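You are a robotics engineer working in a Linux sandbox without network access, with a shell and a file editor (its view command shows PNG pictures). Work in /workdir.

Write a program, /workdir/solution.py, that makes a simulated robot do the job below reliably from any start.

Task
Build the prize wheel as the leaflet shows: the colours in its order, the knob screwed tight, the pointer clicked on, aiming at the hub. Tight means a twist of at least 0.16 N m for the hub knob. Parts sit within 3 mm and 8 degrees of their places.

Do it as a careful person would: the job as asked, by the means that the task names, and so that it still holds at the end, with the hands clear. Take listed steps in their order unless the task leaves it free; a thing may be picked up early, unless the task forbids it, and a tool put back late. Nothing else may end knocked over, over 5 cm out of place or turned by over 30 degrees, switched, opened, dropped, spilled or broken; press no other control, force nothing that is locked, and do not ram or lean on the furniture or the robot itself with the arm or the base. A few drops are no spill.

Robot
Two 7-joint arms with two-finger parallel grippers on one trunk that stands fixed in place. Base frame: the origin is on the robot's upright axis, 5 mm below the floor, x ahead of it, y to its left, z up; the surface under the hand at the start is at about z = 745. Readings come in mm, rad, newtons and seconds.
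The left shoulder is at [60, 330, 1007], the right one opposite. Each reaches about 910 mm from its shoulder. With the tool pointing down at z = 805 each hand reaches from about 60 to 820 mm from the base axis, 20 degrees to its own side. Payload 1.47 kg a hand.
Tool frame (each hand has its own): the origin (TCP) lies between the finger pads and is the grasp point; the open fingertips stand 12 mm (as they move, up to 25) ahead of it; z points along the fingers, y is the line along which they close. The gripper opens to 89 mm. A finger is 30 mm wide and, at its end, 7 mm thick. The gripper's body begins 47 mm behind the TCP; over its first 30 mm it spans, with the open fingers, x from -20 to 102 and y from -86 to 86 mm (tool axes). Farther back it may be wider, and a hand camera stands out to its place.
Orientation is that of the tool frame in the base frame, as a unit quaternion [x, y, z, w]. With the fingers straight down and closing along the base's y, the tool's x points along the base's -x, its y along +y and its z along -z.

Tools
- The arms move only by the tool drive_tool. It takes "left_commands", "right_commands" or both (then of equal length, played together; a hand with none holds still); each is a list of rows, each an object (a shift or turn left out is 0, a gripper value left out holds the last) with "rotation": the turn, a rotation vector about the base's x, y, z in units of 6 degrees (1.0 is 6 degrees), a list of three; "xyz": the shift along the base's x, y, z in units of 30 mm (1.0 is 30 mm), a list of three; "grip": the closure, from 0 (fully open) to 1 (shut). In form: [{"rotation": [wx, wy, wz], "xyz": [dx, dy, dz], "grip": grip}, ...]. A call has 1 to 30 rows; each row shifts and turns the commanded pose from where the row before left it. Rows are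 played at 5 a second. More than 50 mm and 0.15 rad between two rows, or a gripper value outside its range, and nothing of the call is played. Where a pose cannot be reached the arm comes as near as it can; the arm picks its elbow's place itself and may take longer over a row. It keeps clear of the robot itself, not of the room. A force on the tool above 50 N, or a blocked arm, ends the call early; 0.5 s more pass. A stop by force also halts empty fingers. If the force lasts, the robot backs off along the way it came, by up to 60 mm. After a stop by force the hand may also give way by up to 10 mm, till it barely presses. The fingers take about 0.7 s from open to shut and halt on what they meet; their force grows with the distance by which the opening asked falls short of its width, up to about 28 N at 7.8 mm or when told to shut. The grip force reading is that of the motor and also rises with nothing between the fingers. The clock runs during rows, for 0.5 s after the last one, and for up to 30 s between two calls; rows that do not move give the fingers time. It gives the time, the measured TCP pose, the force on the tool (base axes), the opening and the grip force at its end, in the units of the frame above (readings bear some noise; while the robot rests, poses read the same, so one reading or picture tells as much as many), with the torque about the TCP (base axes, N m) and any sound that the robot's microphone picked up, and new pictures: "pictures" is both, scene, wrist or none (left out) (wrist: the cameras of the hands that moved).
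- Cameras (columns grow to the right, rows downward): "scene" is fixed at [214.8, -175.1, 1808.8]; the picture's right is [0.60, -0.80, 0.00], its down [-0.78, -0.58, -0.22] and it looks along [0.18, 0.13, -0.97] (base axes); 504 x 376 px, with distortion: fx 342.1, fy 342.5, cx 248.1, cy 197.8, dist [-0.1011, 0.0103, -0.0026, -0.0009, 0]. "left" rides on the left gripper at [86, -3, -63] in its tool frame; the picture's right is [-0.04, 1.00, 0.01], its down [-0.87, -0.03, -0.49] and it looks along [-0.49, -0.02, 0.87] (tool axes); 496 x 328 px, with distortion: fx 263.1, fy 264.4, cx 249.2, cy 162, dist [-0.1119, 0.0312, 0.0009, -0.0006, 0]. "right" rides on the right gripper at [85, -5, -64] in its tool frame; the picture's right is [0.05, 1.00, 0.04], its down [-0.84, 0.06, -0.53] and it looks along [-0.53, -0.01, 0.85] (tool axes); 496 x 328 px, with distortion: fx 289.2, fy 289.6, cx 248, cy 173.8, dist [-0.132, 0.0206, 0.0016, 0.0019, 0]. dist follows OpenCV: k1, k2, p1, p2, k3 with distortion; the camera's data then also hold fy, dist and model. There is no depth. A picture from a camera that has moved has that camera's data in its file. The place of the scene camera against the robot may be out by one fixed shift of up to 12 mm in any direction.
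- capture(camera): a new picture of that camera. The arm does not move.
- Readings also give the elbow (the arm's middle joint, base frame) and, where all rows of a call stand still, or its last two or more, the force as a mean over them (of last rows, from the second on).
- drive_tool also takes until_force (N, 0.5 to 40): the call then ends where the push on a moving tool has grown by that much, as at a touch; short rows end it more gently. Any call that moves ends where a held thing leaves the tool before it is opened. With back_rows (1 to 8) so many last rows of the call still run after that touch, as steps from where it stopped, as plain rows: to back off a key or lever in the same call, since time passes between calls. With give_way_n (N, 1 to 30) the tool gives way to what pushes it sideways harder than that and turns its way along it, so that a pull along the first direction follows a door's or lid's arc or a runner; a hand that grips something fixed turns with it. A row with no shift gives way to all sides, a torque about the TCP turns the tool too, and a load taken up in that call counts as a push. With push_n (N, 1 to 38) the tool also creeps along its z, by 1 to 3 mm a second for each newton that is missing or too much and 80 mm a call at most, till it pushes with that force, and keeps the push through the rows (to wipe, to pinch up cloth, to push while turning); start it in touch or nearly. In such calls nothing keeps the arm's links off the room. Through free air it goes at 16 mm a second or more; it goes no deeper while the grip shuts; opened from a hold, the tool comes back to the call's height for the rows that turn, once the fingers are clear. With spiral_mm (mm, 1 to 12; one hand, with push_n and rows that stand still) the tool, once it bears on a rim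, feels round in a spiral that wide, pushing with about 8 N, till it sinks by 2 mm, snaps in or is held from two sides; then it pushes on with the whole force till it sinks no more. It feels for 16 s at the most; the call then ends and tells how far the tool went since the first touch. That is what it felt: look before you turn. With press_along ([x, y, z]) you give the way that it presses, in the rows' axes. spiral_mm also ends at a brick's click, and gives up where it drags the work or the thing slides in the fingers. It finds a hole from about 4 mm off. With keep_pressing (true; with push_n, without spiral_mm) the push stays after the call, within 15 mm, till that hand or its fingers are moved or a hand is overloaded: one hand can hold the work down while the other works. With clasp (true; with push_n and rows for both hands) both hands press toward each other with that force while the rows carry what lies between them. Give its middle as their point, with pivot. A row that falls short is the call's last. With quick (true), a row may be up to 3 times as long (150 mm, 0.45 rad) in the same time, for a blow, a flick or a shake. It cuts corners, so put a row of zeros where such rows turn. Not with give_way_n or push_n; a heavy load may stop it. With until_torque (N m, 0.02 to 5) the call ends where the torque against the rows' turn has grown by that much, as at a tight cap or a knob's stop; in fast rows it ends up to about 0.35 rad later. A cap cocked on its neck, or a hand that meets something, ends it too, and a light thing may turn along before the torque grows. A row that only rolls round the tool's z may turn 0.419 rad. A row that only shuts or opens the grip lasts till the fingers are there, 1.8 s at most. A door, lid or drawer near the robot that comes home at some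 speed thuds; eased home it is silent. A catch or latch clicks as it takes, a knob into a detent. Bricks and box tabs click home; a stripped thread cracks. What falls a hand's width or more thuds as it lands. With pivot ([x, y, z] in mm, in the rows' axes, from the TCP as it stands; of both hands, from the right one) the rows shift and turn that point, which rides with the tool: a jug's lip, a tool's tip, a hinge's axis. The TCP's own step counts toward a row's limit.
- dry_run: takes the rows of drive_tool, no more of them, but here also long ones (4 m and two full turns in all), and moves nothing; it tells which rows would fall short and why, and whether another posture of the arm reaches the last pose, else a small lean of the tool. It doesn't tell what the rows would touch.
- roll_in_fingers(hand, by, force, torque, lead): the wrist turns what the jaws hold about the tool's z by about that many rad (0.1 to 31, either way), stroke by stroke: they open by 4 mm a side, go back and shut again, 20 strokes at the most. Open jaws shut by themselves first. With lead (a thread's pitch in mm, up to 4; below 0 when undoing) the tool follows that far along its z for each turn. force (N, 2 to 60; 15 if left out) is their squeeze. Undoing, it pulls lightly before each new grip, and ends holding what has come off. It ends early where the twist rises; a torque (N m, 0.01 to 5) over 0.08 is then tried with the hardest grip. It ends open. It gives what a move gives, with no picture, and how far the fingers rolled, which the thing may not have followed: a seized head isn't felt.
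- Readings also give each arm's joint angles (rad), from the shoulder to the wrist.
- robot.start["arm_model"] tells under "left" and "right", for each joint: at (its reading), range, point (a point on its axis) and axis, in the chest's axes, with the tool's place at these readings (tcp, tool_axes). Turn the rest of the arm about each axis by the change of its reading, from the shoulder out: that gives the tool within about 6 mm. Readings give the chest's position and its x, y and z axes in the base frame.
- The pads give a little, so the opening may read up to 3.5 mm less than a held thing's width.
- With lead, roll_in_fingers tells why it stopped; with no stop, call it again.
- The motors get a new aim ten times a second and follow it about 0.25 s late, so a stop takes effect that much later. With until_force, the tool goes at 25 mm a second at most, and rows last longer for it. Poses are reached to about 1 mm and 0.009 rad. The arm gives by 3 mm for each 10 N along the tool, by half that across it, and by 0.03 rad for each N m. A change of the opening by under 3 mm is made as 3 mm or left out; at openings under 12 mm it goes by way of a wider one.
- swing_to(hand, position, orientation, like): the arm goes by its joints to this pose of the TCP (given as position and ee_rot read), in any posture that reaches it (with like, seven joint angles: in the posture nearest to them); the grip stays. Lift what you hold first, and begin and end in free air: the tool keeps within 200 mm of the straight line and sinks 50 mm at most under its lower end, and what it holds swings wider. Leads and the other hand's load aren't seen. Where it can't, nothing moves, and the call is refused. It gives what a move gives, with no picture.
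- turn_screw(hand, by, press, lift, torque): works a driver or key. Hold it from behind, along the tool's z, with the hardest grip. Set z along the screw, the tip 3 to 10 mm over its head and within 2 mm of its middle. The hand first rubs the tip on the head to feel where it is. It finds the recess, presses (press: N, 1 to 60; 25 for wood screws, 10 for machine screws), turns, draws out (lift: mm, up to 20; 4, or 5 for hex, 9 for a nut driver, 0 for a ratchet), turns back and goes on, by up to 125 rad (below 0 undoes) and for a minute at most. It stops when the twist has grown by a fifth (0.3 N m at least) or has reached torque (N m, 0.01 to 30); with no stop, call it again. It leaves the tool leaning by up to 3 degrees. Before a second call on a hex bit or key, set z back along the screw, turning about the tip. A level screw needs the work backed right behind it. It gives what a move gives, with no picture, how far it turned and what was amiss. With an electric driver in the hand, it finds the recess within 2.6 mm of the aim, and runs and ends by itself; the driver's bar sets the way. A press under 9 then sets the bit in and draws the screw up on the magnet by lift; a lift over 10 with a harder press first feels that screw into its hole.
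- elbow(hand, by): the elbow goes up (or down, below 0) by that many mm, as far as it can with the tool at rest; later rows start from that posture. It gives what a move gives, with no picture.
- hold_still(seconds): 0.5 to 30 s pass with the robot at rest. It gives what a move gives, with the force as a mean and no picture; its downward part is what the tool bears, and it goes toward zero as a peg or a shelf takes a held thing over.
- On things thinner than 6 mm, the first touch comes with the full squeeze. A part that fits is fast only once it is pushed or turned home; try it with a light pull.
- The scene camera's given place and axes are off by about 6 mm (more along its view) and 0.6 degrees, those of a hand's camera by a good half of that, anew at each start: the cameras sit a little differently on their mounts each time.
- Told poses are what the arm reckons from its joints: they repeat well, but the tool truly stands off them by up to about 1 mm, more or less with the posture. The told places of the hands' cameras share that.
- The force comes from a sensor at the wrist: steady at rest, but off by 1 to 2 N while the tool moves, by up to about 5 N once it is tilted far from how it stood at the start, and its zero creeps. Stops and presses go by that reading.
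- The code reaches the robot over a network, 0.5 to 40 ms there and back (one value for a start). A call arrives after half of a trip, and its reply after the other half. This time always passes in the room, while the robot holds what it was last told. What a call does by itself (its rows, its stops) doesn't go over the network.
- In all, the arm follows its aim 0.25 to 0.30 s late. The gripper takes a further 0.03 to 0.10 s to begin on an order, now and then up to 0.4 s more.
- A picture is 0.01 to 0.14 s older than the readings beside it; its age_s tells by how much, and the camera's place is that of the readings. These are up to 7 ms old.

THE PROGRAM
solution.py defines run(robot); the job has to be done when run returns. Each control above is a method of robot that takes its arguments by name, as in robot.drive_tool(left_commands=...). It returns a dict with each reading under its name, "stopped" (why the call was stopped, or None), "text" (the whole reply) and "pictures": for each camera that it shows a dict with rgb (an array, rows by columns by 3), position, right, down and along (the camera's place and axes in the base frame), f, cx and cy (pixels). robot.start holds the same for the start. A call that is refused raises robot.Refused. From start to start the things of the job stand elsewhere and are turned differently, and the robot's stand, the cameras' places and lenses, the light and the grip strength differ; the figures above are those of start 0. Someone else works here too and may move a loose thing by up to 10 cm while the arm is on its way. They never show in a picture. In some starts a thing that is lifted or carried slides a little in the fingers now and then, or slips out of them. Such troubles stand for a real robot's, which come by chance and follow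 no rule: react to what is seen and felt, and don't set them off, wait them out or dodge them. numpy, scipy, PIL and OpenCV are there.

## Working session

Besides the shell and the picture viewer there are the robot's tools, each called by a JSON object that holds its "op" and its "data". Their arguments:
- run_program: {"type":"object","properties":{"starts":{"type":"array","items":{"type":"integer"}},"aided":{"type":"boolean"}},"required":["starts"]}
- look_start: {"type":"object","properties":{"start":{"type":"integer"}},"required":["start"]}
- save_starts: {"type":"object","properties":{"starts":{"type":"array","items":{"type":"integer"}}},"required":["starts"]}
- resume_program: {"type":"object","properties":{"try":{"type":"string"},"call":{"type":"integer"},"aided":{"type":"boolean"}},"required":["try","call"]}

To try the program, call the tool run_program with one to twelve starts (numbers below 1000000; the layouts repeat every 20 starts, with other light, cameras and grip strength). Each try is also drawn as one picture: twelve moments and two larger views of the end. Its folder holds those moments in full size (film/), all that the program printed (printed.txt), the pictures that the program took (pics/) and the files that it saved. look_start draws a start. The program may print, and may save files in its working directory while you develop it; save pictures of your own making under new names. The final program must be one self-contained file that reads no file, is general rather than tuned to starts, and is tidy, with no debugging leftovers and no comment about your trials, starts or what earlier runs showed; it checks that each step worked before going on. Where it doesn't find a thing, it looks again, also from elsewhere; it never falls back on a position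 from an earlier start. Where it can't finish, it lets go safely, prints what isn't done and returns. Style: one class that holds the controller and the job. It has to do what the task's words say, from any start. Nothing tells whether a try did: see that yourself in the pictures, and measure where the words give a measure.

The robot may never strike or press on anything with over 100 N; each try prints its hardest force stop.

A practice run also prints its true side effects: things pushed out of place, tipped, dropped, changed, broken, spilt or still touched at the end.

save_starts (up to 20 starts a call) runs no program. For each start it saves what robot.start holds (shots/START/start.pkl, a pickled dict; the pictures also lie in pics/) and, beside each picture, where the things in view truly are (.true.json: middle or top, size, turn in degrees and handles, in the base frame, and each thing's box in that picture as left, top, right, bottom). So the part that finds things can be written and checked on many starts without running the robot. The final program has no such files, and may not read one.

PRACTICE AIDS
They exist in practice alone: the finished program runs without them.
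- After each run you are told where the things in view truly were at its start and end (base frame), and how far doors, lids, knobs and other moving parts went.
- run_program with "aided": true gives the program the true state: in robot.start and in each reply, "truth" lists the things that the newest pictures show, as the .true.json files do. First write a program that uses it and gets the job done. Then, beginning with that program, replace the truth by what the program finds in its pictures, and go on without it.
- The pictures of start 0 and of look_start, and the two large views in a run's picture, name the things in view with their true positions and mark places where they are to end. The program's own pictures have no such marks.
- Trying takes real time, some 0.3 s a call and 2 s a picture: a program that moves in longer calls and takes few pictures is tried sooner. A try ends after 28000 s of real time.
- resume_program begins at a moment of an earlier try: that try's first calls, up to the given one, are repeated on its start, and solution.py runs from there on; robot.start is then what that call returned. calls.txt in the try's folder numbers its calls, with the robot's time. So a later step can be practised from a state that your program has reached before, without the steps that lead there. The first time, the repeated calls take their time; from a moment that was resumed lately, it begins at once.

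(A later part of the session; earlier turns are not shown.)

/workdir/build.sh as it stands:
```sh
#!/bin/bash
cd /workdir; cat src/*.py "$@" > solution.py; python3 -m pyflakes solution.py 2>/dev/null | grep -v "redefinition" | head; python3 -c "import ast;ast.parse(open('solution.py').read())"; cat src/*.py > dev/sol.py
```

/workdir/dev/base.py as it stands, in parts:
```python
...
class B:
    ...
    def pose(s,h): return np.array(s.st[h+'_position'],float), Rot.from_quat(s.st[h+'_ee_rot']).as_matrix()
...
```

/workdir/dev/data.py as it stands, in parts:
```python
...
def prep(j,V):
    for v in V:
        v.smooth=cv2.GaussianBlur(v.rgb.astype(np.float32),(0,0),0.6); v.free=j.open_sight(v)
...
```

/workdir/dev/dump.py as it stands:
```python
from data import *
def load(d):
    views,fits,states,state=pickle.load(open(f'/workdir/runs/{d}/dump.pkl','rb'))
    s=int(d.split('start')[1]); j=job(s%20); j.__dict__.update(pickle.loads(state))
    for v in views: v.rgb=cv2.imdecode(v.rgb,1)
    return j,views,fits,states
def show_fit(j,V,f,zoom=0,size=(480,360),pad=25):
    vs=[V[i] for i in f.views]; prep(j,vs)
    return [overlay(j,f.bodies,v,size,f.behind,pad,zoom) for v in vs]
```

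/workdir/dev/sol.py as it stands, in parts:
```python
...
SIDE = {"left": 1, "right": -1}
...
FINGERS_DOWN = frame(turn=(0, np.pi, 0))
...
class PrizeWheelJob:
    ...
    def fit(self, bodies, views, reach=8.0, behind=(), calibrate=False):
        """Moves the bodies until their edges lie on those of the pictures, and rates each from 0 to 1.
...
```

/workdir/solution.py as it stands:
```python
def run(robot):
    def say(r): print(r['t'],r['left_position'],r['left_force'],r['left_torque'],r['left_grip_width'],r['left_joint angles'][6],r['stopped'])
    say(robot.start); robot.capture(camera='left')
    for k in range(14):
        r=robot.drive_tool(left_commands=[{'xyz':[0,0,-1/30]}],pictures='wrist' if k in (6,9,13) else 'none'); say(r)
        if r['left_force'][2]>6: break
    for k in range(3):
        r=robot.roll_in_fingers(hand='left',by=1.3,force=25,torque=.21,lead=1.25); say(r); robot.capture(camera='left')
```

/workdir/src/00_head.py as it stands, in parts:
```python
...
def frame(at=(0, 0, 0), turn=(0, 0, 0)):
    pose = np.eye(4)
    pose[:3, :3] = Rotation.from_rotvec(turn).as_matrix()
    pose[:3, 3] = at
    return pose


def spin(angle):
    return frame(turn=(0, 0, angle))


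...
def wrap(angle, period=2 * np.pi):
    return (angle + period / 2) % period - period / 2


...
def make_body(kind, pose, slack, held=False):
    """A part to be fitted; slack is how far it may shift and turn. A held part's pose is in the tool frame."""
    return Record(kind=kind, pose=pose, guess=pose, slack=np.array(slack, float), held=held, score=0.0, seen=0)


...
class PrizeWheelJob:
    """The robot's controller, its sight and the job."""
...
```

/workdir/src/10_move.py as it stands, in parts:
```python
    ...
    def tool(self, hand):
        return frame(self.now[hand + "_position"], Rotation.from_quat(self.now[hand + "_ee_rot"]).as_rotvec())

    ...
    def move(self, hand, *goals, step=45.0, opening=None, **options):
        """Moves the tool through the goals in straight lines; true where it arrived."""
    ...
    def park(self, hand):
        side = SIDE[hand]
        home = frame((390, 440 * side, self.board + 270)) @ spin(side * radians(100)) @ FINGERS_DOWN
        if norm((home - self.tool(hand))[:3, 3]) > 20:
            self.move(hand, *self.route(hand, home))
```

View /workdir/tmp/a.png

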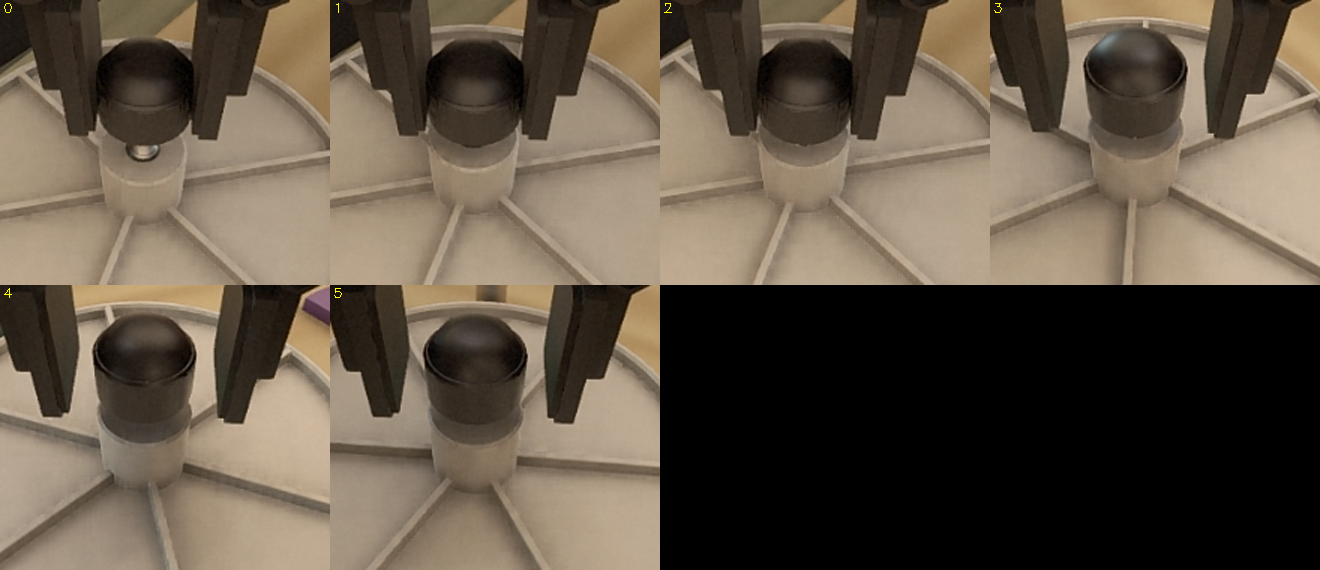

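```bash
cd /workdir
cat > dev/e7.py <<'EOF'

def run(robot):
    j=PrizeWheelJob(robot)
    def say(t,h): print(t,h,'%.0f'%j.now['t'],j.now[h+'_position'],j.now[h+'_joint angles'],j.now[h+'_elbow'],[l[:110] for l in j.now['text'].split('\n') if 'reach' in l or 'swing' in l or 'leant' in l])
    P=lambda x,y,z,yaw:frame((x,y,z))@spin(radians(yaw))@FINGERS_DOWN
    for h in SIDE: say('start',h); j.park(h); say('park',h)
    for h,s in (('right',-1),('left',1)):
        tour=[(620,-60,900,180),(300,300,860,100),(340,-130,900,250),(300,300,860,300),(420,450,860,200),(650,100,880,150),(450,-140,900,60)]
        if h=='right':
            for x,y,z,a in tour[:3]: j.move(h,P(x,s*y,z,s*a)); say('A',h)
            j.park(h); say('park',h)
        q=np.array(j.now[h+'_joint angles']); 
        if q[1]<0: q[:3]=wrap(q[0]+np.pi),-q[1],wrap(q[2]+np.pi)
        try:
            j.now=robot.swing_to(hand=h,position=j.now[h+'_position'],orientation=j.now[h+'_ee_rot'],like=q.tolist()); j.aim[h]=j.tool(h); say('swung',h)
        except robot.Refused as e: print('refused',e)
        for x,y,z,a in tour: j.move(h,P(x,s*y,z,s*a)); say('B',h)
        j.park(h); say('park',h)
        j.now=robot.elbow(hand=h,by=200); say('elbow',h)
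        for x,y,z,a in tour[:3]: j.move(h,P(x,s*y,z,s*a)); say('C',h)
        j.park(h)
EOF
./build.sh dev/e7.py; cat > tmp/a1.py <<'EOF'
from dump import *
for d,ks in (('017_start5',(38,39,40)),('016_start17',(2,3,4)),('014_start2',(50,)),('016_start2',(2,3,4,5))):
  j,V,F,S=load(d); j.built=['stand']
  for k in ks:
    f=F[k]; vs=[V[i] for i in f.views]; prep(j,vs); b=f.bodies[0]
    out=[]
    for p in (b.pose,b.pose@frame((0,0,16.6*j.size),(0,np.pi,0))):
        out.append([round(j.fit([make_body('pointer',p,(2,2,2,1e-4,1e-4,.2) if not b.held else (2,2,2,.01,.1,.01),b.held)],vs,r).score,2) for r in (3,5,7)])
    print(d,k,np.array(out).tolist())
EOF
./py tmp/a1.py
```

```text
017_start5 38 [[0.59, 0.59, 0.59], [0.87, 0.87, 0.87]]
017_start5 39 [[0.53, 0.54, 0.53], [0.57, 0.57, 0.62]]
017_start5 40 [[0.87, 0.88, 0.88], [0.75, 0.76, 0.76]]
016_start17 2 [[0.81, 0.81, 0.82], [0.48, 0.62, 0.62]]
016_start17 3 [[0.79, 0.79, 0.79], [0.52, 0.53, 0.53]]
016_start17 4 [[0.87, 0.87, 0.88], [0.51, 0.57, 0.57]]
014_start2 50 [[0.85, 0.85, 0.85], [0.43, 0.58, 0.58]]
016_start2 2 [[0.84, 0.84, 0.84], [0.49, 0.56, 0.57]]
016_start2 3 [[0.85, 0.85, 0.86], [0.42, 0.52, 0.52]]
016_start2 4 [[0.76, 0.76, 0.76], [0.3, 0.32, 0.34]]
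016_start2 5 [[0.76, 0.75, 0.75], [0.63, 0.64, 0.64]]
```

{"op": "run_program", "data": {"starts": [4], "aided": true}}

```text
start 4: the program ran to its end; ended at 120 s after 34 calls; force stops 0; side effects: none; picture: runs/019_start4/film.png
truly, at the start (base frame, mm): wheel stand middle [549.0, 132.0, 790.0], turned -102.0 degrees; bearing ring middle [583.0, 295.0, 761.0], turned -128.0 degrees; wheel disc middle [385.0, 405.0, 770.0], turned -68.0 degrees; blue prize wedge middle [650.0, -174.0, 768.0], turned -61.0 degrees; purple prize wedge middle [749.0, -137.0, 758.0], turned 100.0 degrees; yellow prize wedge middle [417.0, -245.0, 768.0], turned -15.0 degrees; orange prize wedge middle [615.0, -74.0, 768.0], turned -167.0 degrees; green prize wedge middle [532.0, -192.0, 768.0], turned 142.0 degrees; red prize wedge middle [448.0, -68.0, 768.0], turned 4.0 degrees; hub knob middle [607.0, 368.0, 766.0], turned 102.0 degrees; wheel pointer middle [641.0, 220.0, 764.0], turned 144.0 degrees; wheel parts board middle [508.0, 113.0, 750.0], turned -82.0 degrees; wheel leaflet middle [790.0, 227.0, 873.0], turned -88.0 degrees
truly, at the end (base frame, mm): wheel stand middle [549.0, 132.0, 790.0], turned -102.0 degrees; bearing ring middle [583.0, 295.0, 761.0], turned -128.0 degrees; wheel disc middle [385.0, 405.0, 770.0], turned -68.0 degrees; blue prize wedge middle [650.0, -174.0, 768.0], turned -61.0 degrees; purple prize wedge middle [749.0, -137.0, 758.0], turned 100.0 degrees; yellow prize wedge middle [417.0, -245.0, 768.0], turned -15.0 degrees; orange prize wedge middle [615.0, -74.0, 768.0], turned -167.0 degrees; green prize wedge middle [532.0, -192.0, 768.0], turned 142.0 degrees; red prize wedge middle [448.0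, -68.0, 768.0], turned 4.0 degrees; hub knob middle [607.0, 368.0, 766.0], turned 102.0 degrees; wheel pointer middle [641.0, 220.0, 764.0], turned 144.0 degrees; wheel parts board middle [508.0, 113.0, 750.0], turned -82.0 degrees
 0.208, 1.004, 2.107] [94.1, -192.0, 1268.1] []
B right 41 [299.1, -300.0, 859.7] [-2.356, 0.869, 2.41, 2.92, -0.627, 1.044, 2.705] [-55.6, -494.9, 1226.0] []
B right 44 [420.6, -450.0, 859.5] [-1.962, 0.939, 1.759, 2.436, -1.007, 1.211, 0.778] [20.0, -563.0, 1188.0] []
B right 48 [650.8, -99.9, 879.7] [-0.356, 1.082, 1.283, 1.328, -1.026, 1.442, 0.346] [327.0, -375.0, 1131.9] []
B right 50 [449.8, 139.8, 899.8] [0.045, 1.131, 1.459, 1.428, -1.121, 1.536, -0.656] [325.0, -266.1, 1126.9] []
park right 54 [389.6, -439.9, 1022.1] [-1.752, 1.375, 2.25, 2.197, -0.969, 1.96, -0.757] [49.1, -613.7, 1096.1] []
elbow right 56 [389.8, -439.1, 1021.7] [-2.759, 0.543, 2.573, 2.3, -0.29, 1.323, -1.443] [-35.2, -398.9, 1280.9] []
C right 59 [619.8, 60.9, 898.5] [-2.267, -0.918, 2.609, 0.958, 0.424, 1.36, 0.438] [247.9, -146.9, 1148.9] []
C right 62 [299.9, -299.6, 860.0] [-2.4, 0.848, 2.456, 2.929, -0.597, 1.016, -0.81] [-59.9, -485.1, 1231.0] []
C right 67 [339.2, 129.7, 899.2] [-1.618, -0.333, 2.59, 1.873, 0.206, 0.988, 2.105] [94.2, -192.9, 1269.0] []
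swung left 76 [389.2, 440.4, 1021.9] [-2.222, 0.85, 2.251, 2.262, -0.621, 1.515, -1.119] [-28.0, 513.1, 1225.2] []
B left 80 [620.9, -60.7, 899.9] [-2.171, -0.998, 2.349, 0.923, 0.648, 1.429, 0.356] [241.0, 131.0, 1135.0] []
B left 83 [301.1, 300.1, 860.3] [-2.225, 0.956, 2.29, 2.901, -0.756, 1.126, -0.681] [-42.0, 528.1, 1203.8] []
B left 87 [341.2, -129.5, 900.5] [-1.639, -0.333, 2.608, 1.864, 0.201, 0.995, 2.108] [96.0, 193.9, 1269.2] []
B left 90 [300.7, 301.1, 860.2] [-2.356, 0.869, 2.407, 2.918, -0.635, 1.042, 2.704] [-55.0, 495.1, 1226.2] []
B left 94 [421.1, 451.0, 860.0] [-1.96, 0.941, 1.759, 2.431, -1.007, 1.216, 0.775] [20.1, 562.9, 1187.9] []
B left 96 [651.1, 100.9, 879.7] [-0.363, 1.087, 1.29, 1.33, -1.026, 1.442, 0.34] [326.9, 377.1, 1129.9] []
B left 100 [450.2, -140.3, 899.9] [0.044, 1.134, 1.464, 1.428, -1.126, 1.536, -0.653] [324.8, 265.9, 1126.1] []
park left 103 [390.2, 439.6, 1021.9] [-1.752, 1.367, 2.25, 2.201, -0.972, 1.957, -0.759] [48.9, 612.9, 1099.1] []
elbow left 105 [390.9, 439.2, 1021.9] [-2.772, 0.541, 2.585, 2.304, -0.288, 1.316, -1.443] [-35.1, 397.0, 1280.9] []
C left 108 [620.5, -59.7, 899.2] [-2.281, -0.913, 2.634, 0.96, 0.405, 1.356, 0.44] [248.9, 148.9, 1150.0] []
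C left 111 [300.2, 299.5, 860.3] [-2.393, 0.845, 2.452, 2.925, -0.597, 1.019, -0.808] [-58.1, 484.9, 1231.8] []
C left 116 [339.6, -129.6, 899.8] [-1.62, -0.337, 2.59, 1.866, 0.206, 0.997, 2.105] [93.9, 193.0, 1268.9] []
```

```bash
cd /workdir && cat build.sh py && wc -l src/*.py && cat src/00_head.py src/10_move.py
```

```text
#!/bin/bash
cd /workdir; cat src/*.py "$@" > solution.py; python3 -m pyflakes solution.py 2>/dev/null | grep -v "redefinition" | head; python3 -c "import ast;ast.parse(open('solution.py').read())"; cat src/*.py > dev/sol.py
#!/bin/bash
cd /workdir; PYTHONPATH=/workdir/dev:$PYTHONPATH OMP_NUM_THREADS=1 OPENBLAS_NUM_THREADS=1 exec python3 "$@"
  224 src/00_head.py
  134 src/10_move.py
   69 src/20_sight.py
  127 src/30_fit.py
   72 src/40_spot.py
  194 src/50_look.py
  350 src/60_wheel.py
    3 src/99_run.py
 1173 total
"""Builds the prize wheel in the leaflet's order: ring, disc, knob, six wedges, pointer.

Parts are found in the hand cameras' pictures and located by fitting their edges. Lengths are in
mm, angles in rad, and poses are 4 x 4 matrices in the base frame.
"""
from itertools import product
from types import SimpleNamespace as Record

import cv2
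import numpy as np
from numpy import radians
from numpy.linalg import inv, norm
from scipy.optimize import linear_sum_assignment
from scipy.spatial import ConvexHull
from scipy.spatial.transform import Rotation

SIDE = {"left": 1, "right": -1}
OTHER = {"left": "right", "right": "left"}
UP = np.array([0.0, 0.0, 1.0])
FULL_OPENING = 89.0
MAP_PITCH = 1.5
CAMERA_SLACK, ARM_SLACK, EDGE_SLACK = (3.0, 3.0, 5.0, 0.005, 0.005, 0.005), 0.2, 1.0
WRIST_BACK, WRIST_ASIDE, WRIST_REACH, WRIST_TRAVEL = 247.0, 76.0, 648.0, 500.0


def frame(at=(0, 0, 0), turn=(0, 0, 0)):
    pose = np.eye(4)
    pose[:3, :3] = Rotation.from_rotvec(turn).as_matrix()
    pose[:3, 3] = at
    return pose


def spin(angle):
    return frame(turn=(0, 0, angle))


def raised(pose, height):
    return frame(height * UP) @ pose


def carry(pose, points):
    return np.asarray(points) @ pose[:3, :3].T + pose[:3, 3]


def steps_of(pose):
    """The shift and the rotation vector of a pose."""
    return np.r_[pose[:3, 3], Rotation.from_matrix(pose[:3, :3]).as_rotvec()]


def steps_between(pose, other):
    return np.r_[(other - pose)[:3, 3], steps_of(other @ inv(pose))[3:]]


def nudged(pose, shift=(0, 0, 0), turn=(0, 0, 0)):
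    """A pose shifted, and turned about its own origin, along the outer axes."""
    return frame(pose[:3, 3] + shift, turn) @ frame(-pose[:3, 3]) @ pose


def wrap(angle, period=2 * np.pi):
    return (angle + period / 2) % period - period / 2


def all_round(count):
    return np.arange(count) * 2 * np.pi / count


def bearing(vector):
    return np.arctan2(vector[1], vector[0])


def unit(vector):
    return vector / max(norm(vector), 1e-9)


def tipping(axis):
    """The shortest rotation vector that takes the vertical to an axis."""
    return unit(np.cross(UP, axis)) * np.arccos(np.clip(axis[2], -1, 1))


def tilt_of(pose):
    return np.arccos(np.clip(pose[2, 2], -1, 1))


def yaw_of(pose):
    return bearing(Rotation.from_rotvec(-tipping(pose[:3, 2])).apply(pose[:3, 0].copy()))


def lathe(profile, at=(0, 0), sides=32):
    """Corners of a turned solid whose profile is a list of (radius, height)."""
    return np.array([[at[0] + r * np.cos(a), at[1] + r * np.sin(a), z] for r, z in profile for a in all_round(sides)])


def prism(outline, low, high):
    return np.array([[x, y, z] for x, y in outline for z in (low, high)], float)


def block(xs, ys, zs):
    return np.array(list(product(xs, ys, zs)), float)


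def lattice(ranges, gap):
    return block(*(np.linspace(low, high, 2 + int((high - low) / gap)) for low, high in ranges))


def fingertip(opening):
    """How far the fingertips stand ahead of the TCP; they swing on a 55 mm link."""
    return np.sqrt(55.0 ** 2 - (opening / 2 - 9.0) ** 2) - 30.0


def sample(image, pixels):
    pixels = pixels.astype(np.float32)
    return cv2.remap(image, pixels[..., 0], pixels[..., 1], cv2.INTER_LINEAR, borderMode=cv2.BORDER_REPLICATE)


def tint_of(rgb, light=1.0):
    level = np.log(np.asarray(rgb, np.float32) + 8)
    return np.stack([level[..., 0] - level[..., 1], level[..., 1] - level[..., 2], level.max(-1) - np.log(light + 8)], -1)


def kind_of(name):
    return "wedge" if name in COLOURS else name


def hand_for(name):
    return "right" if name in COLOURS else "left"


def peaks(score, floor, width):
    """Rows and columns of the local maxima above a floor."""
    score = score.astype(np.float32)
    return np.argwhere((score > floor) & (score == cv2.dilate(score, np.ones((width, width), np.uint8))))


def make_body(kind, pose, slack, held=False):
    """A part to be fitted; slack is how far it may shift and turn. A held part's pose is in the tool frame."""
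    return Record(kind=kind, pose=pose, guess=pose, slack=np.array(slack, float), held=held, score=0.0, seen=0)


def place_of(body, view):
    return view.tool @ body.pose if body.held else body.pose


FINGERS_DOWN = frame(turn=(0, np.pi, 0))
HAND_BODY = np.concatenate([lattice(ranges, 40) for ranges in (
    ((-22, 22), (-58, 58), (-80, -47)), ((20, 112), (-45, 45), (-125, -47)), ((-50, 50), (-55, 55), (-250, -80)))])

# The kit at its nominal size. Each part's origin is at its foot, on the axis by which it is gripped.
# The stand's post and a wedge's rim lie along +y, the pointer's tip along -y.
BASE_TOP, RING_HEIGHT, KNOB_SEAT = 17.2, 11.9, 61.0
POCKET_FLOOR, PEG_OUT, POST_OUT, POINTER_SEAT = 4.5, 72.0, 109.6, 44.6
THREAD_PITCH, KNOB_TORQUE, PRESS_LIMIT = 1.25, 0.21, 42.0
SEAT_TOLERANCE, ATTEMPTS = 3.0, 5
WEDGE_OUTLINE = ([(82.6 * np.sin(a), 82.6 * np.cos(a) - 70.9) for a in np.linspace(-0.501, 0.501, 13)]
                 + [(7.9, -53.5), (-7.9, -53.5)])
WEDGE_FACE = lattice(((-12, 12), (-40, -8), (9, 9)), 4)
KIT = {
    "stand": dict(
        solids=[lathe([(70.0, 0.7), (70.3, 11.3), (64.5, 17.4)], sides=96),
                block((-13.3, 13.3), (60, 122.4), (3.0, 10.0)),
                lathe([(4.8, 17.4), (4.8, 60.4)], sides=16),
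                lathe([(3.9, 60.4), (3.9, 71.0), (2.9, 72.6)], sides=16),
                lathe([(7.8, 10.8), (7.8, 43.9)], (0, POST_OUT), 24),
                lathe([(3.6, 43.9), (3.6, 55.3), (2.7, 56.2)], (0, POST_OUT), 16)], gap=3.0),
    "disc": dict(
        solids=[lathe([(88.8, 1.9), (88.8, 9.8)], sides=96), lathe([(15.7, POCKET_FLOOR), (15.4, 31.0)])]
        + [carry(spin(k * np.pi / 3), block((15, 84.5), (-1.4, 1.4), (POCKET_FLOOR, 10.6))) for k in range(6)],
        rims=[lathe([(5.2, 31.0)], sides=16), lathe([(84.8, 9.8)], sides=96)], gap=4.0),
    "ring": dict(solids=[lathe([(16.2, -0.5), (16.0, 11.0)])], rims=[lathe([(5.8, 11.0)], sides=16)]),
    "knob": dict(solids=[lathe([(14.6, 0.2), (14.6, 14.5), (12.1, 17.8), (8.0, 20.5), (3.0, 21.9)])]),
    "pointer": dict(solids=[lathe([(8.6, -0.2), (8.6, 13.2)]), lathe([(8.6, 13.2), (8.6, 16.8)]),
                            prism([(-6.5, -6), (6.5, -6), (0, -29.0)], 5.7, 13.2)],
                    rims=[lathe([(3.9, -0.2)], sides=16)]),
    "wedge": dict(solids=[prism(WEDGE_OUTLINE, 0.5, 9.1), lathe([(5.7, 9.1), (5.7, 25.9), (4.8, 26.9)], sides=16)]),
}
PERIOD = {"disc": np.pi / 3, "ring": 1e-6, "knob": 1e-6}
CORE = {"stand": (0, 45), "disc": (0, 65), "ring": (0, 13), "knob": (0, 8), "pointer": (-2, 4), "wedge": (-17, 20)}

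# A part's width where it is gripped, the lowest that the fingertips may come, and the top of that hold.
HOLD = {"ring": (32.7, 1.8, 11.0), "disc": (31.0, 13.5, 30.0), "knob": (29.0, 3.5, 14.5),
        "pointer": (17.3, 3.0, 16.8), "wedge": (11.7, 11.3, 25.9)}
# How far above its place a part first meets the wheel.
ENTRY = {"ring": 55.5, "disc": 43.5, "knob": 11.5, "pointer": 12.0, "wedge": 9.0}
POINTER_LENGTH = 37.6
# The ways in which the pointer can lie: upright, on either side, or on its head.
POINTER_RESTS = [frame(turn=(0.307 * abs(np.sin(turn)), 0, 0)) @ frame(turn=(0, turn, 0)) for turn in all_round(4)]

# The logarithms of red over green, green over blue and brightness over the picture's, with their spreads.
TINTS = {
    "red": ((1.0, 0.35, 0.1), (0.10, 0.20, 0.18)), "orange": ((0.67, 0.85, 0.2), (0.09, 0.28, 0.18)),
    "yellow": ((0.36, 1.25, 0.15), (0.08, 0.30, 0.18)), "green": ((-0.38, 0.68, -0.3), (0.11, 0.12, 0.18)),
    "blue": ((-0.18, -0.26, -0.35), (0.12, 0.12, 0.18)), "purple": ((0.52, -0.31, -0.25), (0.10, 0.12, 0.18)),
    "stand": ((-0.34, 0.28, -0.6), (0.12, 0.12, 0.2)), "disc": ((0.18, 0.2, 0.12), (0.08, 0.09, 0.18)),
    "ring": ((0.28, 0.75, 0.1), (0.13, 0.22, 0.4)), "knob": ((0.2, 0.19, -1.05), (0.10, 0.12, 0.22)),
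    "pointer": ((0.95, -0.17, 0.15), (0.15, 0.12, 0.25)),
}
COLOURS = list(TINTS)[:6]

# The leaflet leans back on an easel, whose origin is at the middle of its front foot.
EASEL = [(x, y, z) for y in (-212, 212) for x, z in ((0, 0), (153, 265), (195, 0))]
SHEET = frame(turn=(0, radians(-60), 0)) @ spin(-np.pi / 2)


class PrizeWheelJob:
    """The robot's controller, its sight and the job."""

    def __init__(self, robot):
        self.robot = robot
        self.now = robot.start
        self.shoulder = {hand: np.add(self.now["chest position"], (60, 330 * side, 0)) for hand, side in SIDE.items()}
        self.aim = {hand: self.tool(hand) for hand in SIDE}
        self.shapes = {kind: self.make_shape(**build) for kind, build in KIT.items()}
        self.camera_error = {hand: np.eye(4) for hand in SIDE}
        self.mounts = {hand: [] for hand in SIDE}
        self.size, self.size_slack = 1.04, 0.05
        self.board = 752.0
        self.leaflet = None
        self.order = []
        self.tints = {name: np.array(middle) for name, (middle, _) in TINTS.items()}
        self.leads = {}
        self.poses = {}
        self.held = {}
        self.shunned = []
        self.built = ["stand"]

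    # ------------------------------------------------------------------ moving

    def tool(self, hand):
        return frame(self.now[hand + "_position"], Rotation.from_quat(self.now[hand + "_ee_rot"]).as_rotvec())

    def opening(self, hand):
        return self.now[hand + "_grip_width"]

    def wrist_room(self, hand, pose):
        """The reach that is left at a tool pose, and how far the last joint then is from its ends."""
        out = pose[:3, 3] - WRIST_BACK * pose[:3, 2] - self.shoulder[hand]
        x, y, along = out @ pose[:3, :3]
        return WRIST_REACH - np.hypot(np.hypot(x, y) - WRIST_ASIDE, along), abs(np.arctan2(y, -x))

    def in_reach(self, hand, pose):
        reach, turn = self.wrist_room(hand, pose)
        return 6 < reach < WRIST_TRAVEL and turn > radians(18) and tilt_of(pose @ FINGERS_DOWN) < radians(58)

    def strain(self, hand, pose):
        """How awkward a tool pose is for the arm."""
        reach, turn = self.wrist_room(hand, pose)
        return (tilt_of(pose @ FINGERS_DOWN) ** 2 + max(0, 0.8 - turn) + max(0, 20 - reach) / 40
                + max(0, reach + 90 - WRIST_TRAVEL) / 150)

    def coordinates(self, hand, pose=None):
        """Position, lean and yaw of a tool pose or of the present aim, wound the way the last joint allows."""
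        pose, last_joint = (self.aim[hand], self.now[hand + "_joint angles"][6]) if pose is None else (pose, 0.0)
        upright = pose @ FINGERS_DOWN
        lean, yaw = tipping(upright[:3, 2]), yaw_of(upright)
        x, y, _ = (pose[:3, 3] - self.shoulder[hand]) @ upright[:3, :3]
        heading = bearing(pose[:3, 3] - self.shoulder[hand])
        middle = heading + wrap(yaw + np.arctan2(y, x) - heading) + SIDE[hand] * (np.pi + last_joint)
        return np.r_[pose[:3, 3], lean, middle + wrap(yaw - middle)]

    def path(self, hand, goals, step):
        """Tool poses in even steps from the present aim through the goals."""
        poses, here = [self.aim[hand]], self.coordinates(hand)
        for goal in goals:
            there = self.coordinates(hand, goal)
            way = there - here
            count = int(max(norm(way[:3]) / step, (norm(way[3:6]) + abs(way[6])) / 0.145) + 0.9999)
            for here in np.linspace(here, there, count + 1)[1:]:
                poses.append(frame(here[:3], here[3:6]) @ spin(here[6]) @ FINGERS_DOWN)
        return poses

    def play(self, hand, rows, **options):
        """Plays rows on one hand; false where the robot stopped them."""
        for first in range(0, len(rows), 30):
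            self.now = self.robot.drive_tool(**{hand + "_commands": rows[first:first + 30]}, **options)
            if self.now["stopped"]:
                return False
        return True

    def move(self, hand, *goals, step=45.0, opening=None, **options):
        """Moves the tool through the goals in straight lines; true where it arrived."""
        poses = self.path(hand, goals, step)
        steps = map(steps_between, poses, poses[1:] + poses[-1:])
        rows = [{"xyz": (step[:3] / 30).tolist(), "rotation": (step[3:] / radians(6)).tolist()} for step in steps]
        if opening is not None:
            rows[0]["grip"] = float(np.clip(1 - opening / FULL_OPENING, 0, 1))
        played = self.play(hand, rows, **options)
        miss = steps_of(inv(goals[-1]) @ self.tool(hand))
        arrived = played and norm(miss[:3]) < 3 and norm(miss[3:]) < radians(1.5)
        self.aim[hand] = goals[-1] @ frame(0.4 * miss[:3], 0.4 * miss[3:]) if arrived else self.tool(hand)
        return arrived

    def shift(self, hand, step):
        """Shifts the aim, whether or not the tool can follow."""
        played = self.play(hand, [{"xyz": (step / 30).tolist()}])
        self.aim[hand] = frame(step) @ self.aim[hand] if played else self.tool(hand)

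    def settle(self, hand, goal, within=0.45):
        """Nudges the tool until its fingertips read to be at the goal."""
        for _ in range(7):
            miss = inv(goal) @ self.tool(hand)
            if norm(carry(miss, (0, 0, 22))[:2]) < within and abs(miss[2, 3]) < 1.5 and norm(steps_of(miss)[3:]) < 0.009:
                return
            self.reach(hand, goal, step=15.0)

    def reach(self, hand, *goals, **options):
        if not self.move(hand, *goals, **options):
            raise RuntimeError(f"the {hand} hand did not arrive ({self.now['stopped'] or 'out of reach'})")

    def set_opening(self, hand, opening):
        self.play(hand, [{"grip": float(np.clip(1 - opening / FULL_OPENING, 0, 1))}])

    def hand_points(self, pose, opening):
        fingers = [lattice(ranges, 14) for ranges in self.finger_blocks(opening, 0)]
        return carry(pose, np.concatenate(fingers + [HAND_BODY]))

    @staticmethod
    def gap_to(planes, points):
        return min((points @ solid[:, :3].T + solid[:, 3]).max(1).min(initial=99) for solid in planes)

    def clear_of_leaflet(self, points):
        return self.leaflet is None or self.gap_to(self.leaflet.planes, points) > 12

    def clear_of_room(self, pose, opening):
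        return carry(pose, HAND_BODY)[:, 2].min() > self.board + 10 and self.clear_of_leaflet(self.hand_points(pose, opening))

    def gap_to_parts(self, points, but=None):
        gaps = [99.0]
        for name, pose in self.poses.items():
            shape, local = self.shapes[kind_of(name)], carry(inv(pose), points) / self.size
            local = local[((local > shape.corners.min(0) - 15) & (local < shape.corners.max(0) + 15)).all(1)]
            if name != but and len(local):
                gaps.append(self.gap_to(shape.planes, local))
        return min(gaps)

    def route(self, hand, goal, hang=30.0):
        """Way points up, over the parts and past the leaflet; hang is what sticks out below the TCP."""
        here, level = self.aim[hand], self.board + 84 * self.size + 12 + hang
        way = steps_between(here, goal)
        if norm(way[:2]) < 25 and norm(way[3:]) < 0.2:
            return [goal]
        start, end = (raised(pose, max(0, level - pose[2, 3])) for pose in (here, goal))
        outline = self.hand_points(np.eye(4), self.opening(hand))
        detours = [[frame((-back, 0, 0)) @ pose for pose in (start, end) if back] for back in (0, 50, 100, 160, 240)]
        detour = min(detours, key=lambda poses: sum(not self.clear_of_leaflet(carry(pose, outline))
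                                                    for pose in self.path(hand, [start, *poses, end], 40)))
        return [start, *detour, end, goal]

    def travel(self, hand, goal, hang=30.0, **options):
        """Takes a hand as near to a goal as it gets, while the other one keeps out of the way."""
        self.park(OTHER[hand])
        if not self.move(hand, *self.route(hand, goal, hang), **options) and self.now["stopped"]:
            raise RuntimeError(f"the {hand} hand was held up ({self.now['stopped']})")

    def park(self, hand):
        side = SIDE[hand]
        home = frame((390, 440 * side, self.board + 270)) @ spin(side * radians(100)) @ FINGERS_DOWN
        if norm((home - self.tool(hand))[:3, 3]) > 20:
            self.move(hand, *self.route(hand, home))
```

```bash
cd /workdir && cat src/20_sight.py src/30_fit.py
```

```text
    # ------------------------------------------------------------------ cameras

    def capture(self, hand):
        return self.make_view(hand, self.robot.capture(camera=hand)["pictures"][hand])

    def make_view(self, hand, picture):
        axes = Rotation.from_matrix(np.array([picture["right"], picture["down"], picture["along"]]).T)
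        told = frame(picture["position"], axes.as_rotvec())
        self.mounts[hand].append(steps_of(inv(self.tool(hand)) @ told))
        view = Record(hand=hand, told=told, tool=self.tool(hand), opening=self.opening(hand),
                      focal=np.array([picture["f"], picture.get("fy", picture["f"])]),
                      centre=np.array([picture["cx"], picture["cy"]]),
                      distortion=np.array(picture.get("dist", np.zeros(5)), float), rgb=picture["rgb"],
                      smooth=cv2.GaussianBlur(picture["rgb"].astype(np.float32), (0, 0), 0.6))
        view.free = self.open_sight(view)
        return view

    def mount(self, hand):
        """The hand camera's pose in the tool frame."""
        mean = np.mean(self.mounts[hand], axis=0)
        return frame(mean[:3], mean[3:]) @ self.camera_error[hand]

    def eye(self, view):
        return view.told @ self.camera_error[view.hand]

    @staticmethod
    def lens(view, points):
        """Pixels of points that are given in the camera's frame."""
        depth = np.maximum(points[..., 2], 1.0)
        x, y = points[..., 0] / depth, points[..., 1] / depth
        k1, k2, p1, p2, k3 = view.distortion
        r = x * x + y * y
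        gain = 1 + r * (k1 + r * (k2 + r * k3))
        bent = np.stack([x * gain + 2 * p1 * x * y + p2 * (r + 2 * x * x),
                         y * gain + p1 * (r + 2 * y * y) + 2 * p2 * x * y], -1)
        return np.where((r < 2.4)[..., None], bent * view.focal + view.centre, -99.0)

    def project(self, view, points):
        return self.lens(view, carry(inv(self.eye(view)), points))

    @staticmethod
    def in_frame(view, pixels, border=3):
        return ((pixels > border) & (pixels < np.array(view.rgb.shape[1::-1]) - 1 - border)).all(-1)

    @staticmethod
    def finger_blocks(opening, margin):
        """Each finger's thin end, its thicker root and its links as ranges of the tool's x, y and z."""
        tip, inner = fingertip(opening), opening / 2
        parts = [(9.0, 7.0, tip - 8, tip), (15.0, 7.0, tip - 22, tip - 6), (15.0, 15.0, tip - 48, tip - 20),
                 (17.0, 41.0, tip - 80, tip - 46)]
        return [((-wide - margin, wide + margin), sorted((side * (inner - margin), side * (inner + thick + margin))),
                 (back - margin, front + margin)) for side in (1, -1) for wide, thick, back, front in parts]

    def open_sight(self, view, margin=2.0):
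        """A mask of the pixels that the hand's own fingers leave free."""
        mask = np.ones(view.rgb.shape[:2], np.uint8)
        for ranges in self.finger_blocks(view.opening, margin):
            pixels = self.project(view, carry(view.tool, block(*ranges)))
            pixels = pixels[(pixels != -99).all(1)]
            if len(pixels) > 2:
                cv2.fillConvexPoly(mask, cv2.convexHull(np.round(pixels).astype(np.int32)), 0)
        return mask

    def flatten(self, view, plane, xs, ys):
        """The picture as it falls on a grid in a plane's x and y, and where it is valid."""
        pixels = self.project(view, carry(plane, np.stack([*np.meshgrid(xs, ys), np.zeros((len(ys), len(xs)))], -1)))
        valid = self.in_frame(view, pixels, 1) & (sample(self.open_sight(view, 5.0), pixels) > 0)
        return sample(view.rgb.astype(np.float32), pixels), valid

    # ------------------------------------------------------------------ fitting edges

    @staticmethod
    def make_shape(solids, rims=(), gap=2.0):
        """Points along a part's edges with the faces that meet there, and its solids' planes."""
        rows, planes = [], []

        def add_edge(start, end, face, other_face, sharp):
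            count = max(1, round(norm(end - start) / gap))
            for share in (np.arange(count) + 0.5) / count:
                rows.append(np.r_[start + share * (end - start), (end - start) / count, face, other_face, sharp])

        for corners in solids:
            hull = ConvexHull(corners)
            planes.append(np.unique(hull.equations.round(6), axis=0))
            for facet, neighbours in enumerate(hull.neighbors):
                for corner, neighbour in enumerate(neighbours):
                    face, other_face = hull.equations[[facet, neighbour], :3]
                    if neighbour > facet and face @ other_face < 1 - 1e-6:
                        ends = corners[np.delete(hull.simplices[facet], corner)]
                        add_edge(*ends, face, other_face, face @ other_face < 0.85)
        for rim in rims:
            for start, end in zip(rim, np.roll(rim, -1, 0)):
                add_edge(start, end, *[np.sign(start[2]) * UP] * 2, True)
        rows = np.array(rows)
        return Record(at=rows[:, :3], along=rows[:, 3:6], face=rows[:, 6:9], other_face=rows[:, 9:12],
                      sharp=rows[:, 12] > 0, planes=planes, solids=solids, corners=np.concatenate(solids + list(rims)))

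    @staticmethod
    def hidden(planes, points, eye, grow=-0.15):
        """Which points are hidden from the eye by convex solids."""
        covered = np.zeros(len(points), bool)
        for solid in planes:
            here = points @ solid[:, :3].T + solid[:, 3] - grow
            change = here - (solid[:, :3] @ eye + solid[:, 3] - grow)
            share = here / np.where(abs(change) < 1e-9, 1e-9, change)
            entry = np.where(change >= 0, share, 0).max(1, initial=0)
            covered |= entry < np.where(change < 0, share, 1).min(1, initial=1)
        return covered

    def visible_edges(self, body, view, others):
        """The indices of a body's edge points that a view shows."""
        shape, pose, eye = self.shapes[body.kind], place_of(body, view), self.eye(view)[:3, 3]
        toward = carry(inv(pose), eye) / self.size - shape.at
        front, other_front = (shape.face * toward).sum(1) > 0, (shape.other_face * toward).sum(1) > 0
        index = np.flatnonzero((front ^ other_front) | (front & shape.sharp))
        pixels = self.project(view, carry(pose, self.size * shape.at[index]))
        index = index[self.in_frame(view, pixels) & (sample(view.free, pixels[None])[0] > 0)]
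        for other in others:
            back = inv(place_of(other, view))
            points = carry(back @ pose, self.size * shape.at[index]) / self.size
            index = index[~self.hidden(self.shapes[other.kind].planes, points, carry(back, eye) / self.size)]
        return index

    def measure_edges(self, body, view, index, reach):
        """Seeks the picture's edge across each edge point, up to reach pixels away.

        For a wedge, edges that border on its own colour go first: the pocket's lie close beside them.
        """
        shape, seen = self.shapes[body.kind], inv(self.eye(view)) @ place_of(body, view)
        points = carry(seen, self.size * shape.at[index])
        pixels = self.lens(view, points)
        slopes = np.stack([(self.lens(view, points + 0.01 * axis) - pixels) / 0.01 for axis in np.eye(3)], -1)
        along = np.einsum("nij,nj->ni", slopes, shape.along[index] @ seen[:3, :3].T)
        length = norm(along, axis=1) + 1e-9
        along /= length[:, None]
        across = along[:, ::-1] * (1, -1)
        steps = np.arange(-reach - 2, reach + 2.1, 0.5)
        line = pixels[:, None] + steps[:, None] * across[:, None]
        profile = sum(sample(view.smooth, line + shift * along[:, None]) for shift in (-1.5, 0, 1.5)) / 3
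        slope = norm(profile[:, 4:-2] - profile[:, 2:-4], axis=2)
        before, middle, after, steps = slope[:, :-2], slope[:, 1:-1], slope[:, 2:], steps[4:-4]
        appeal = ((middle >= before) & (middle > after)) * np.sqrt(middle) * np.exp(-(steps / reach) ** 2)
        if body.kind == "wedge":
            face = sample(view.smooth, self.lens(view, carry(seen, self.size * WEDGE_FACE))[None])[0]
            gap = norm((tint_of(profile) - tint_of(np.median(face, axis=0))) / (0.2, 0.2, 0.4), axis=2)
            appeal *= 0.1 + np.exp(-0.5 * np.minimum(gap[:, :-8], gap[:, 8:]) ** 2)
        best = np.arange(len(index)), appeal.argmax(1)
        before, middle, after = before[best], middle[best], after[best]
        strength = np.clip((middle - 2.5) / 5, 0, 1) * (appeal[best] > 0)
        offset = steps[best[1]] + 0.25 * (before - after) / np.minimum(before - 2 * middle + after, -1e-6)
        return Record(points=points, pull=np.einsum("ni,nij->nj", across, slopes), strength=strength,
                      offset=np.where(strength > 0, offset, 0), share=np.minimum(length / 3, 1))

    def fit(self, bodies, views, reach=8.0, behind=(), calibrate=False):
        """Moves the bodies until their edges lie on those of the pictures, and rates each from 0 to 1.

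        The unknowns are the camera's error, the kit's size, each view's shift and each body's pose.
        """
        hand, size, first = views[0].hand, self.size, 7 + 3 * len(views)
        slack = np.r_[np.r_[CAMERA_SLACK, self.size_slack] * (1 if calibrate else 1e-5),
                      [ARM_SLACK] * 3 * len(views), np.concatenate([body.slack for body in bodies])]
        shown = {}
        for turn, reach in enumerate(np.r_[np.geomspace(reach, 2, 3 + int(4 * np.log2(reach / 2))), 2]):
            off_guess = np.r_[steps_of(self.camera_error[hand]) * calibrate, self.size - size, np.zeros(3 * len(views)),
                              np.concatenate([steps_between(body.guess, body.pose) for body in bodies])]
            normal, pull = np.diag(slack ** -2), -off_guess / slack ** 2
            for b, body in enumerate(bodies):
                matched = body.seen = 0
                for v, view in enumerate(views):
                    if turn % 3 == 0:
                        shown[b, v] = self.visible_edges(body, view, [*bodies, *behind])
                    if len(shown[b, v]) < 4:
                        continue
                    edges = self.measure_edges(body, view, shown[b, v], reach)
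                    axes = (inv(view.tool if body.held else np.eye(4)) @ self.eye(view))[:3, :3]
                    arms = self.shapes[body.kind].at[shown[b, v]] @ body.pose[:3, :3].T
                    push = edges.pull @ axes.T
                    rows = np.zeros((len(arms), len(slack)))
                    rows[:, :7] = np.c_[-edges.pull, np.cross(edges.pull, edges.points), (push * arms).sum(1)]
                    rows[:, 7 + 3 * v:10 + 3 * v] = push * (not body.held)
                    rows[:, first + 6 * b:first + 6 * b + 6] = np.c_[push, self.size * np.cross(arms, push)]
                    weight = edges.share * edges.strength / (1 + (edges.offset / (0.35 * reach)) ** 2)
                    weight *= min(1, 150 / edges.share.sum()) / EDGE_SLACK ** 2
                    normal += rows.T @ (rows * weight[:, None])
                    pull += rows.T @ (weight * edges.offset)
                    matched += edges.share @ (edges.strength * np.exp(-0.5 * edges.offset ** 2))
                    body.seen += edges.share.sum()
                body.score = matched / (body.seen + 3)
            change = np.linalg.solve(normal, pull)
            if calibrate:
                self.camera_error[hand] = self.camera_error[hand] @ frame(change[:3], change[3:6])
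                self.size += change[6]
            for body, step in zip(bodies, change[first:].reshape(-1, 6)):
                body.pose = nudged(body.pose, step[:3], step[3:])
        return bodies[0]
```

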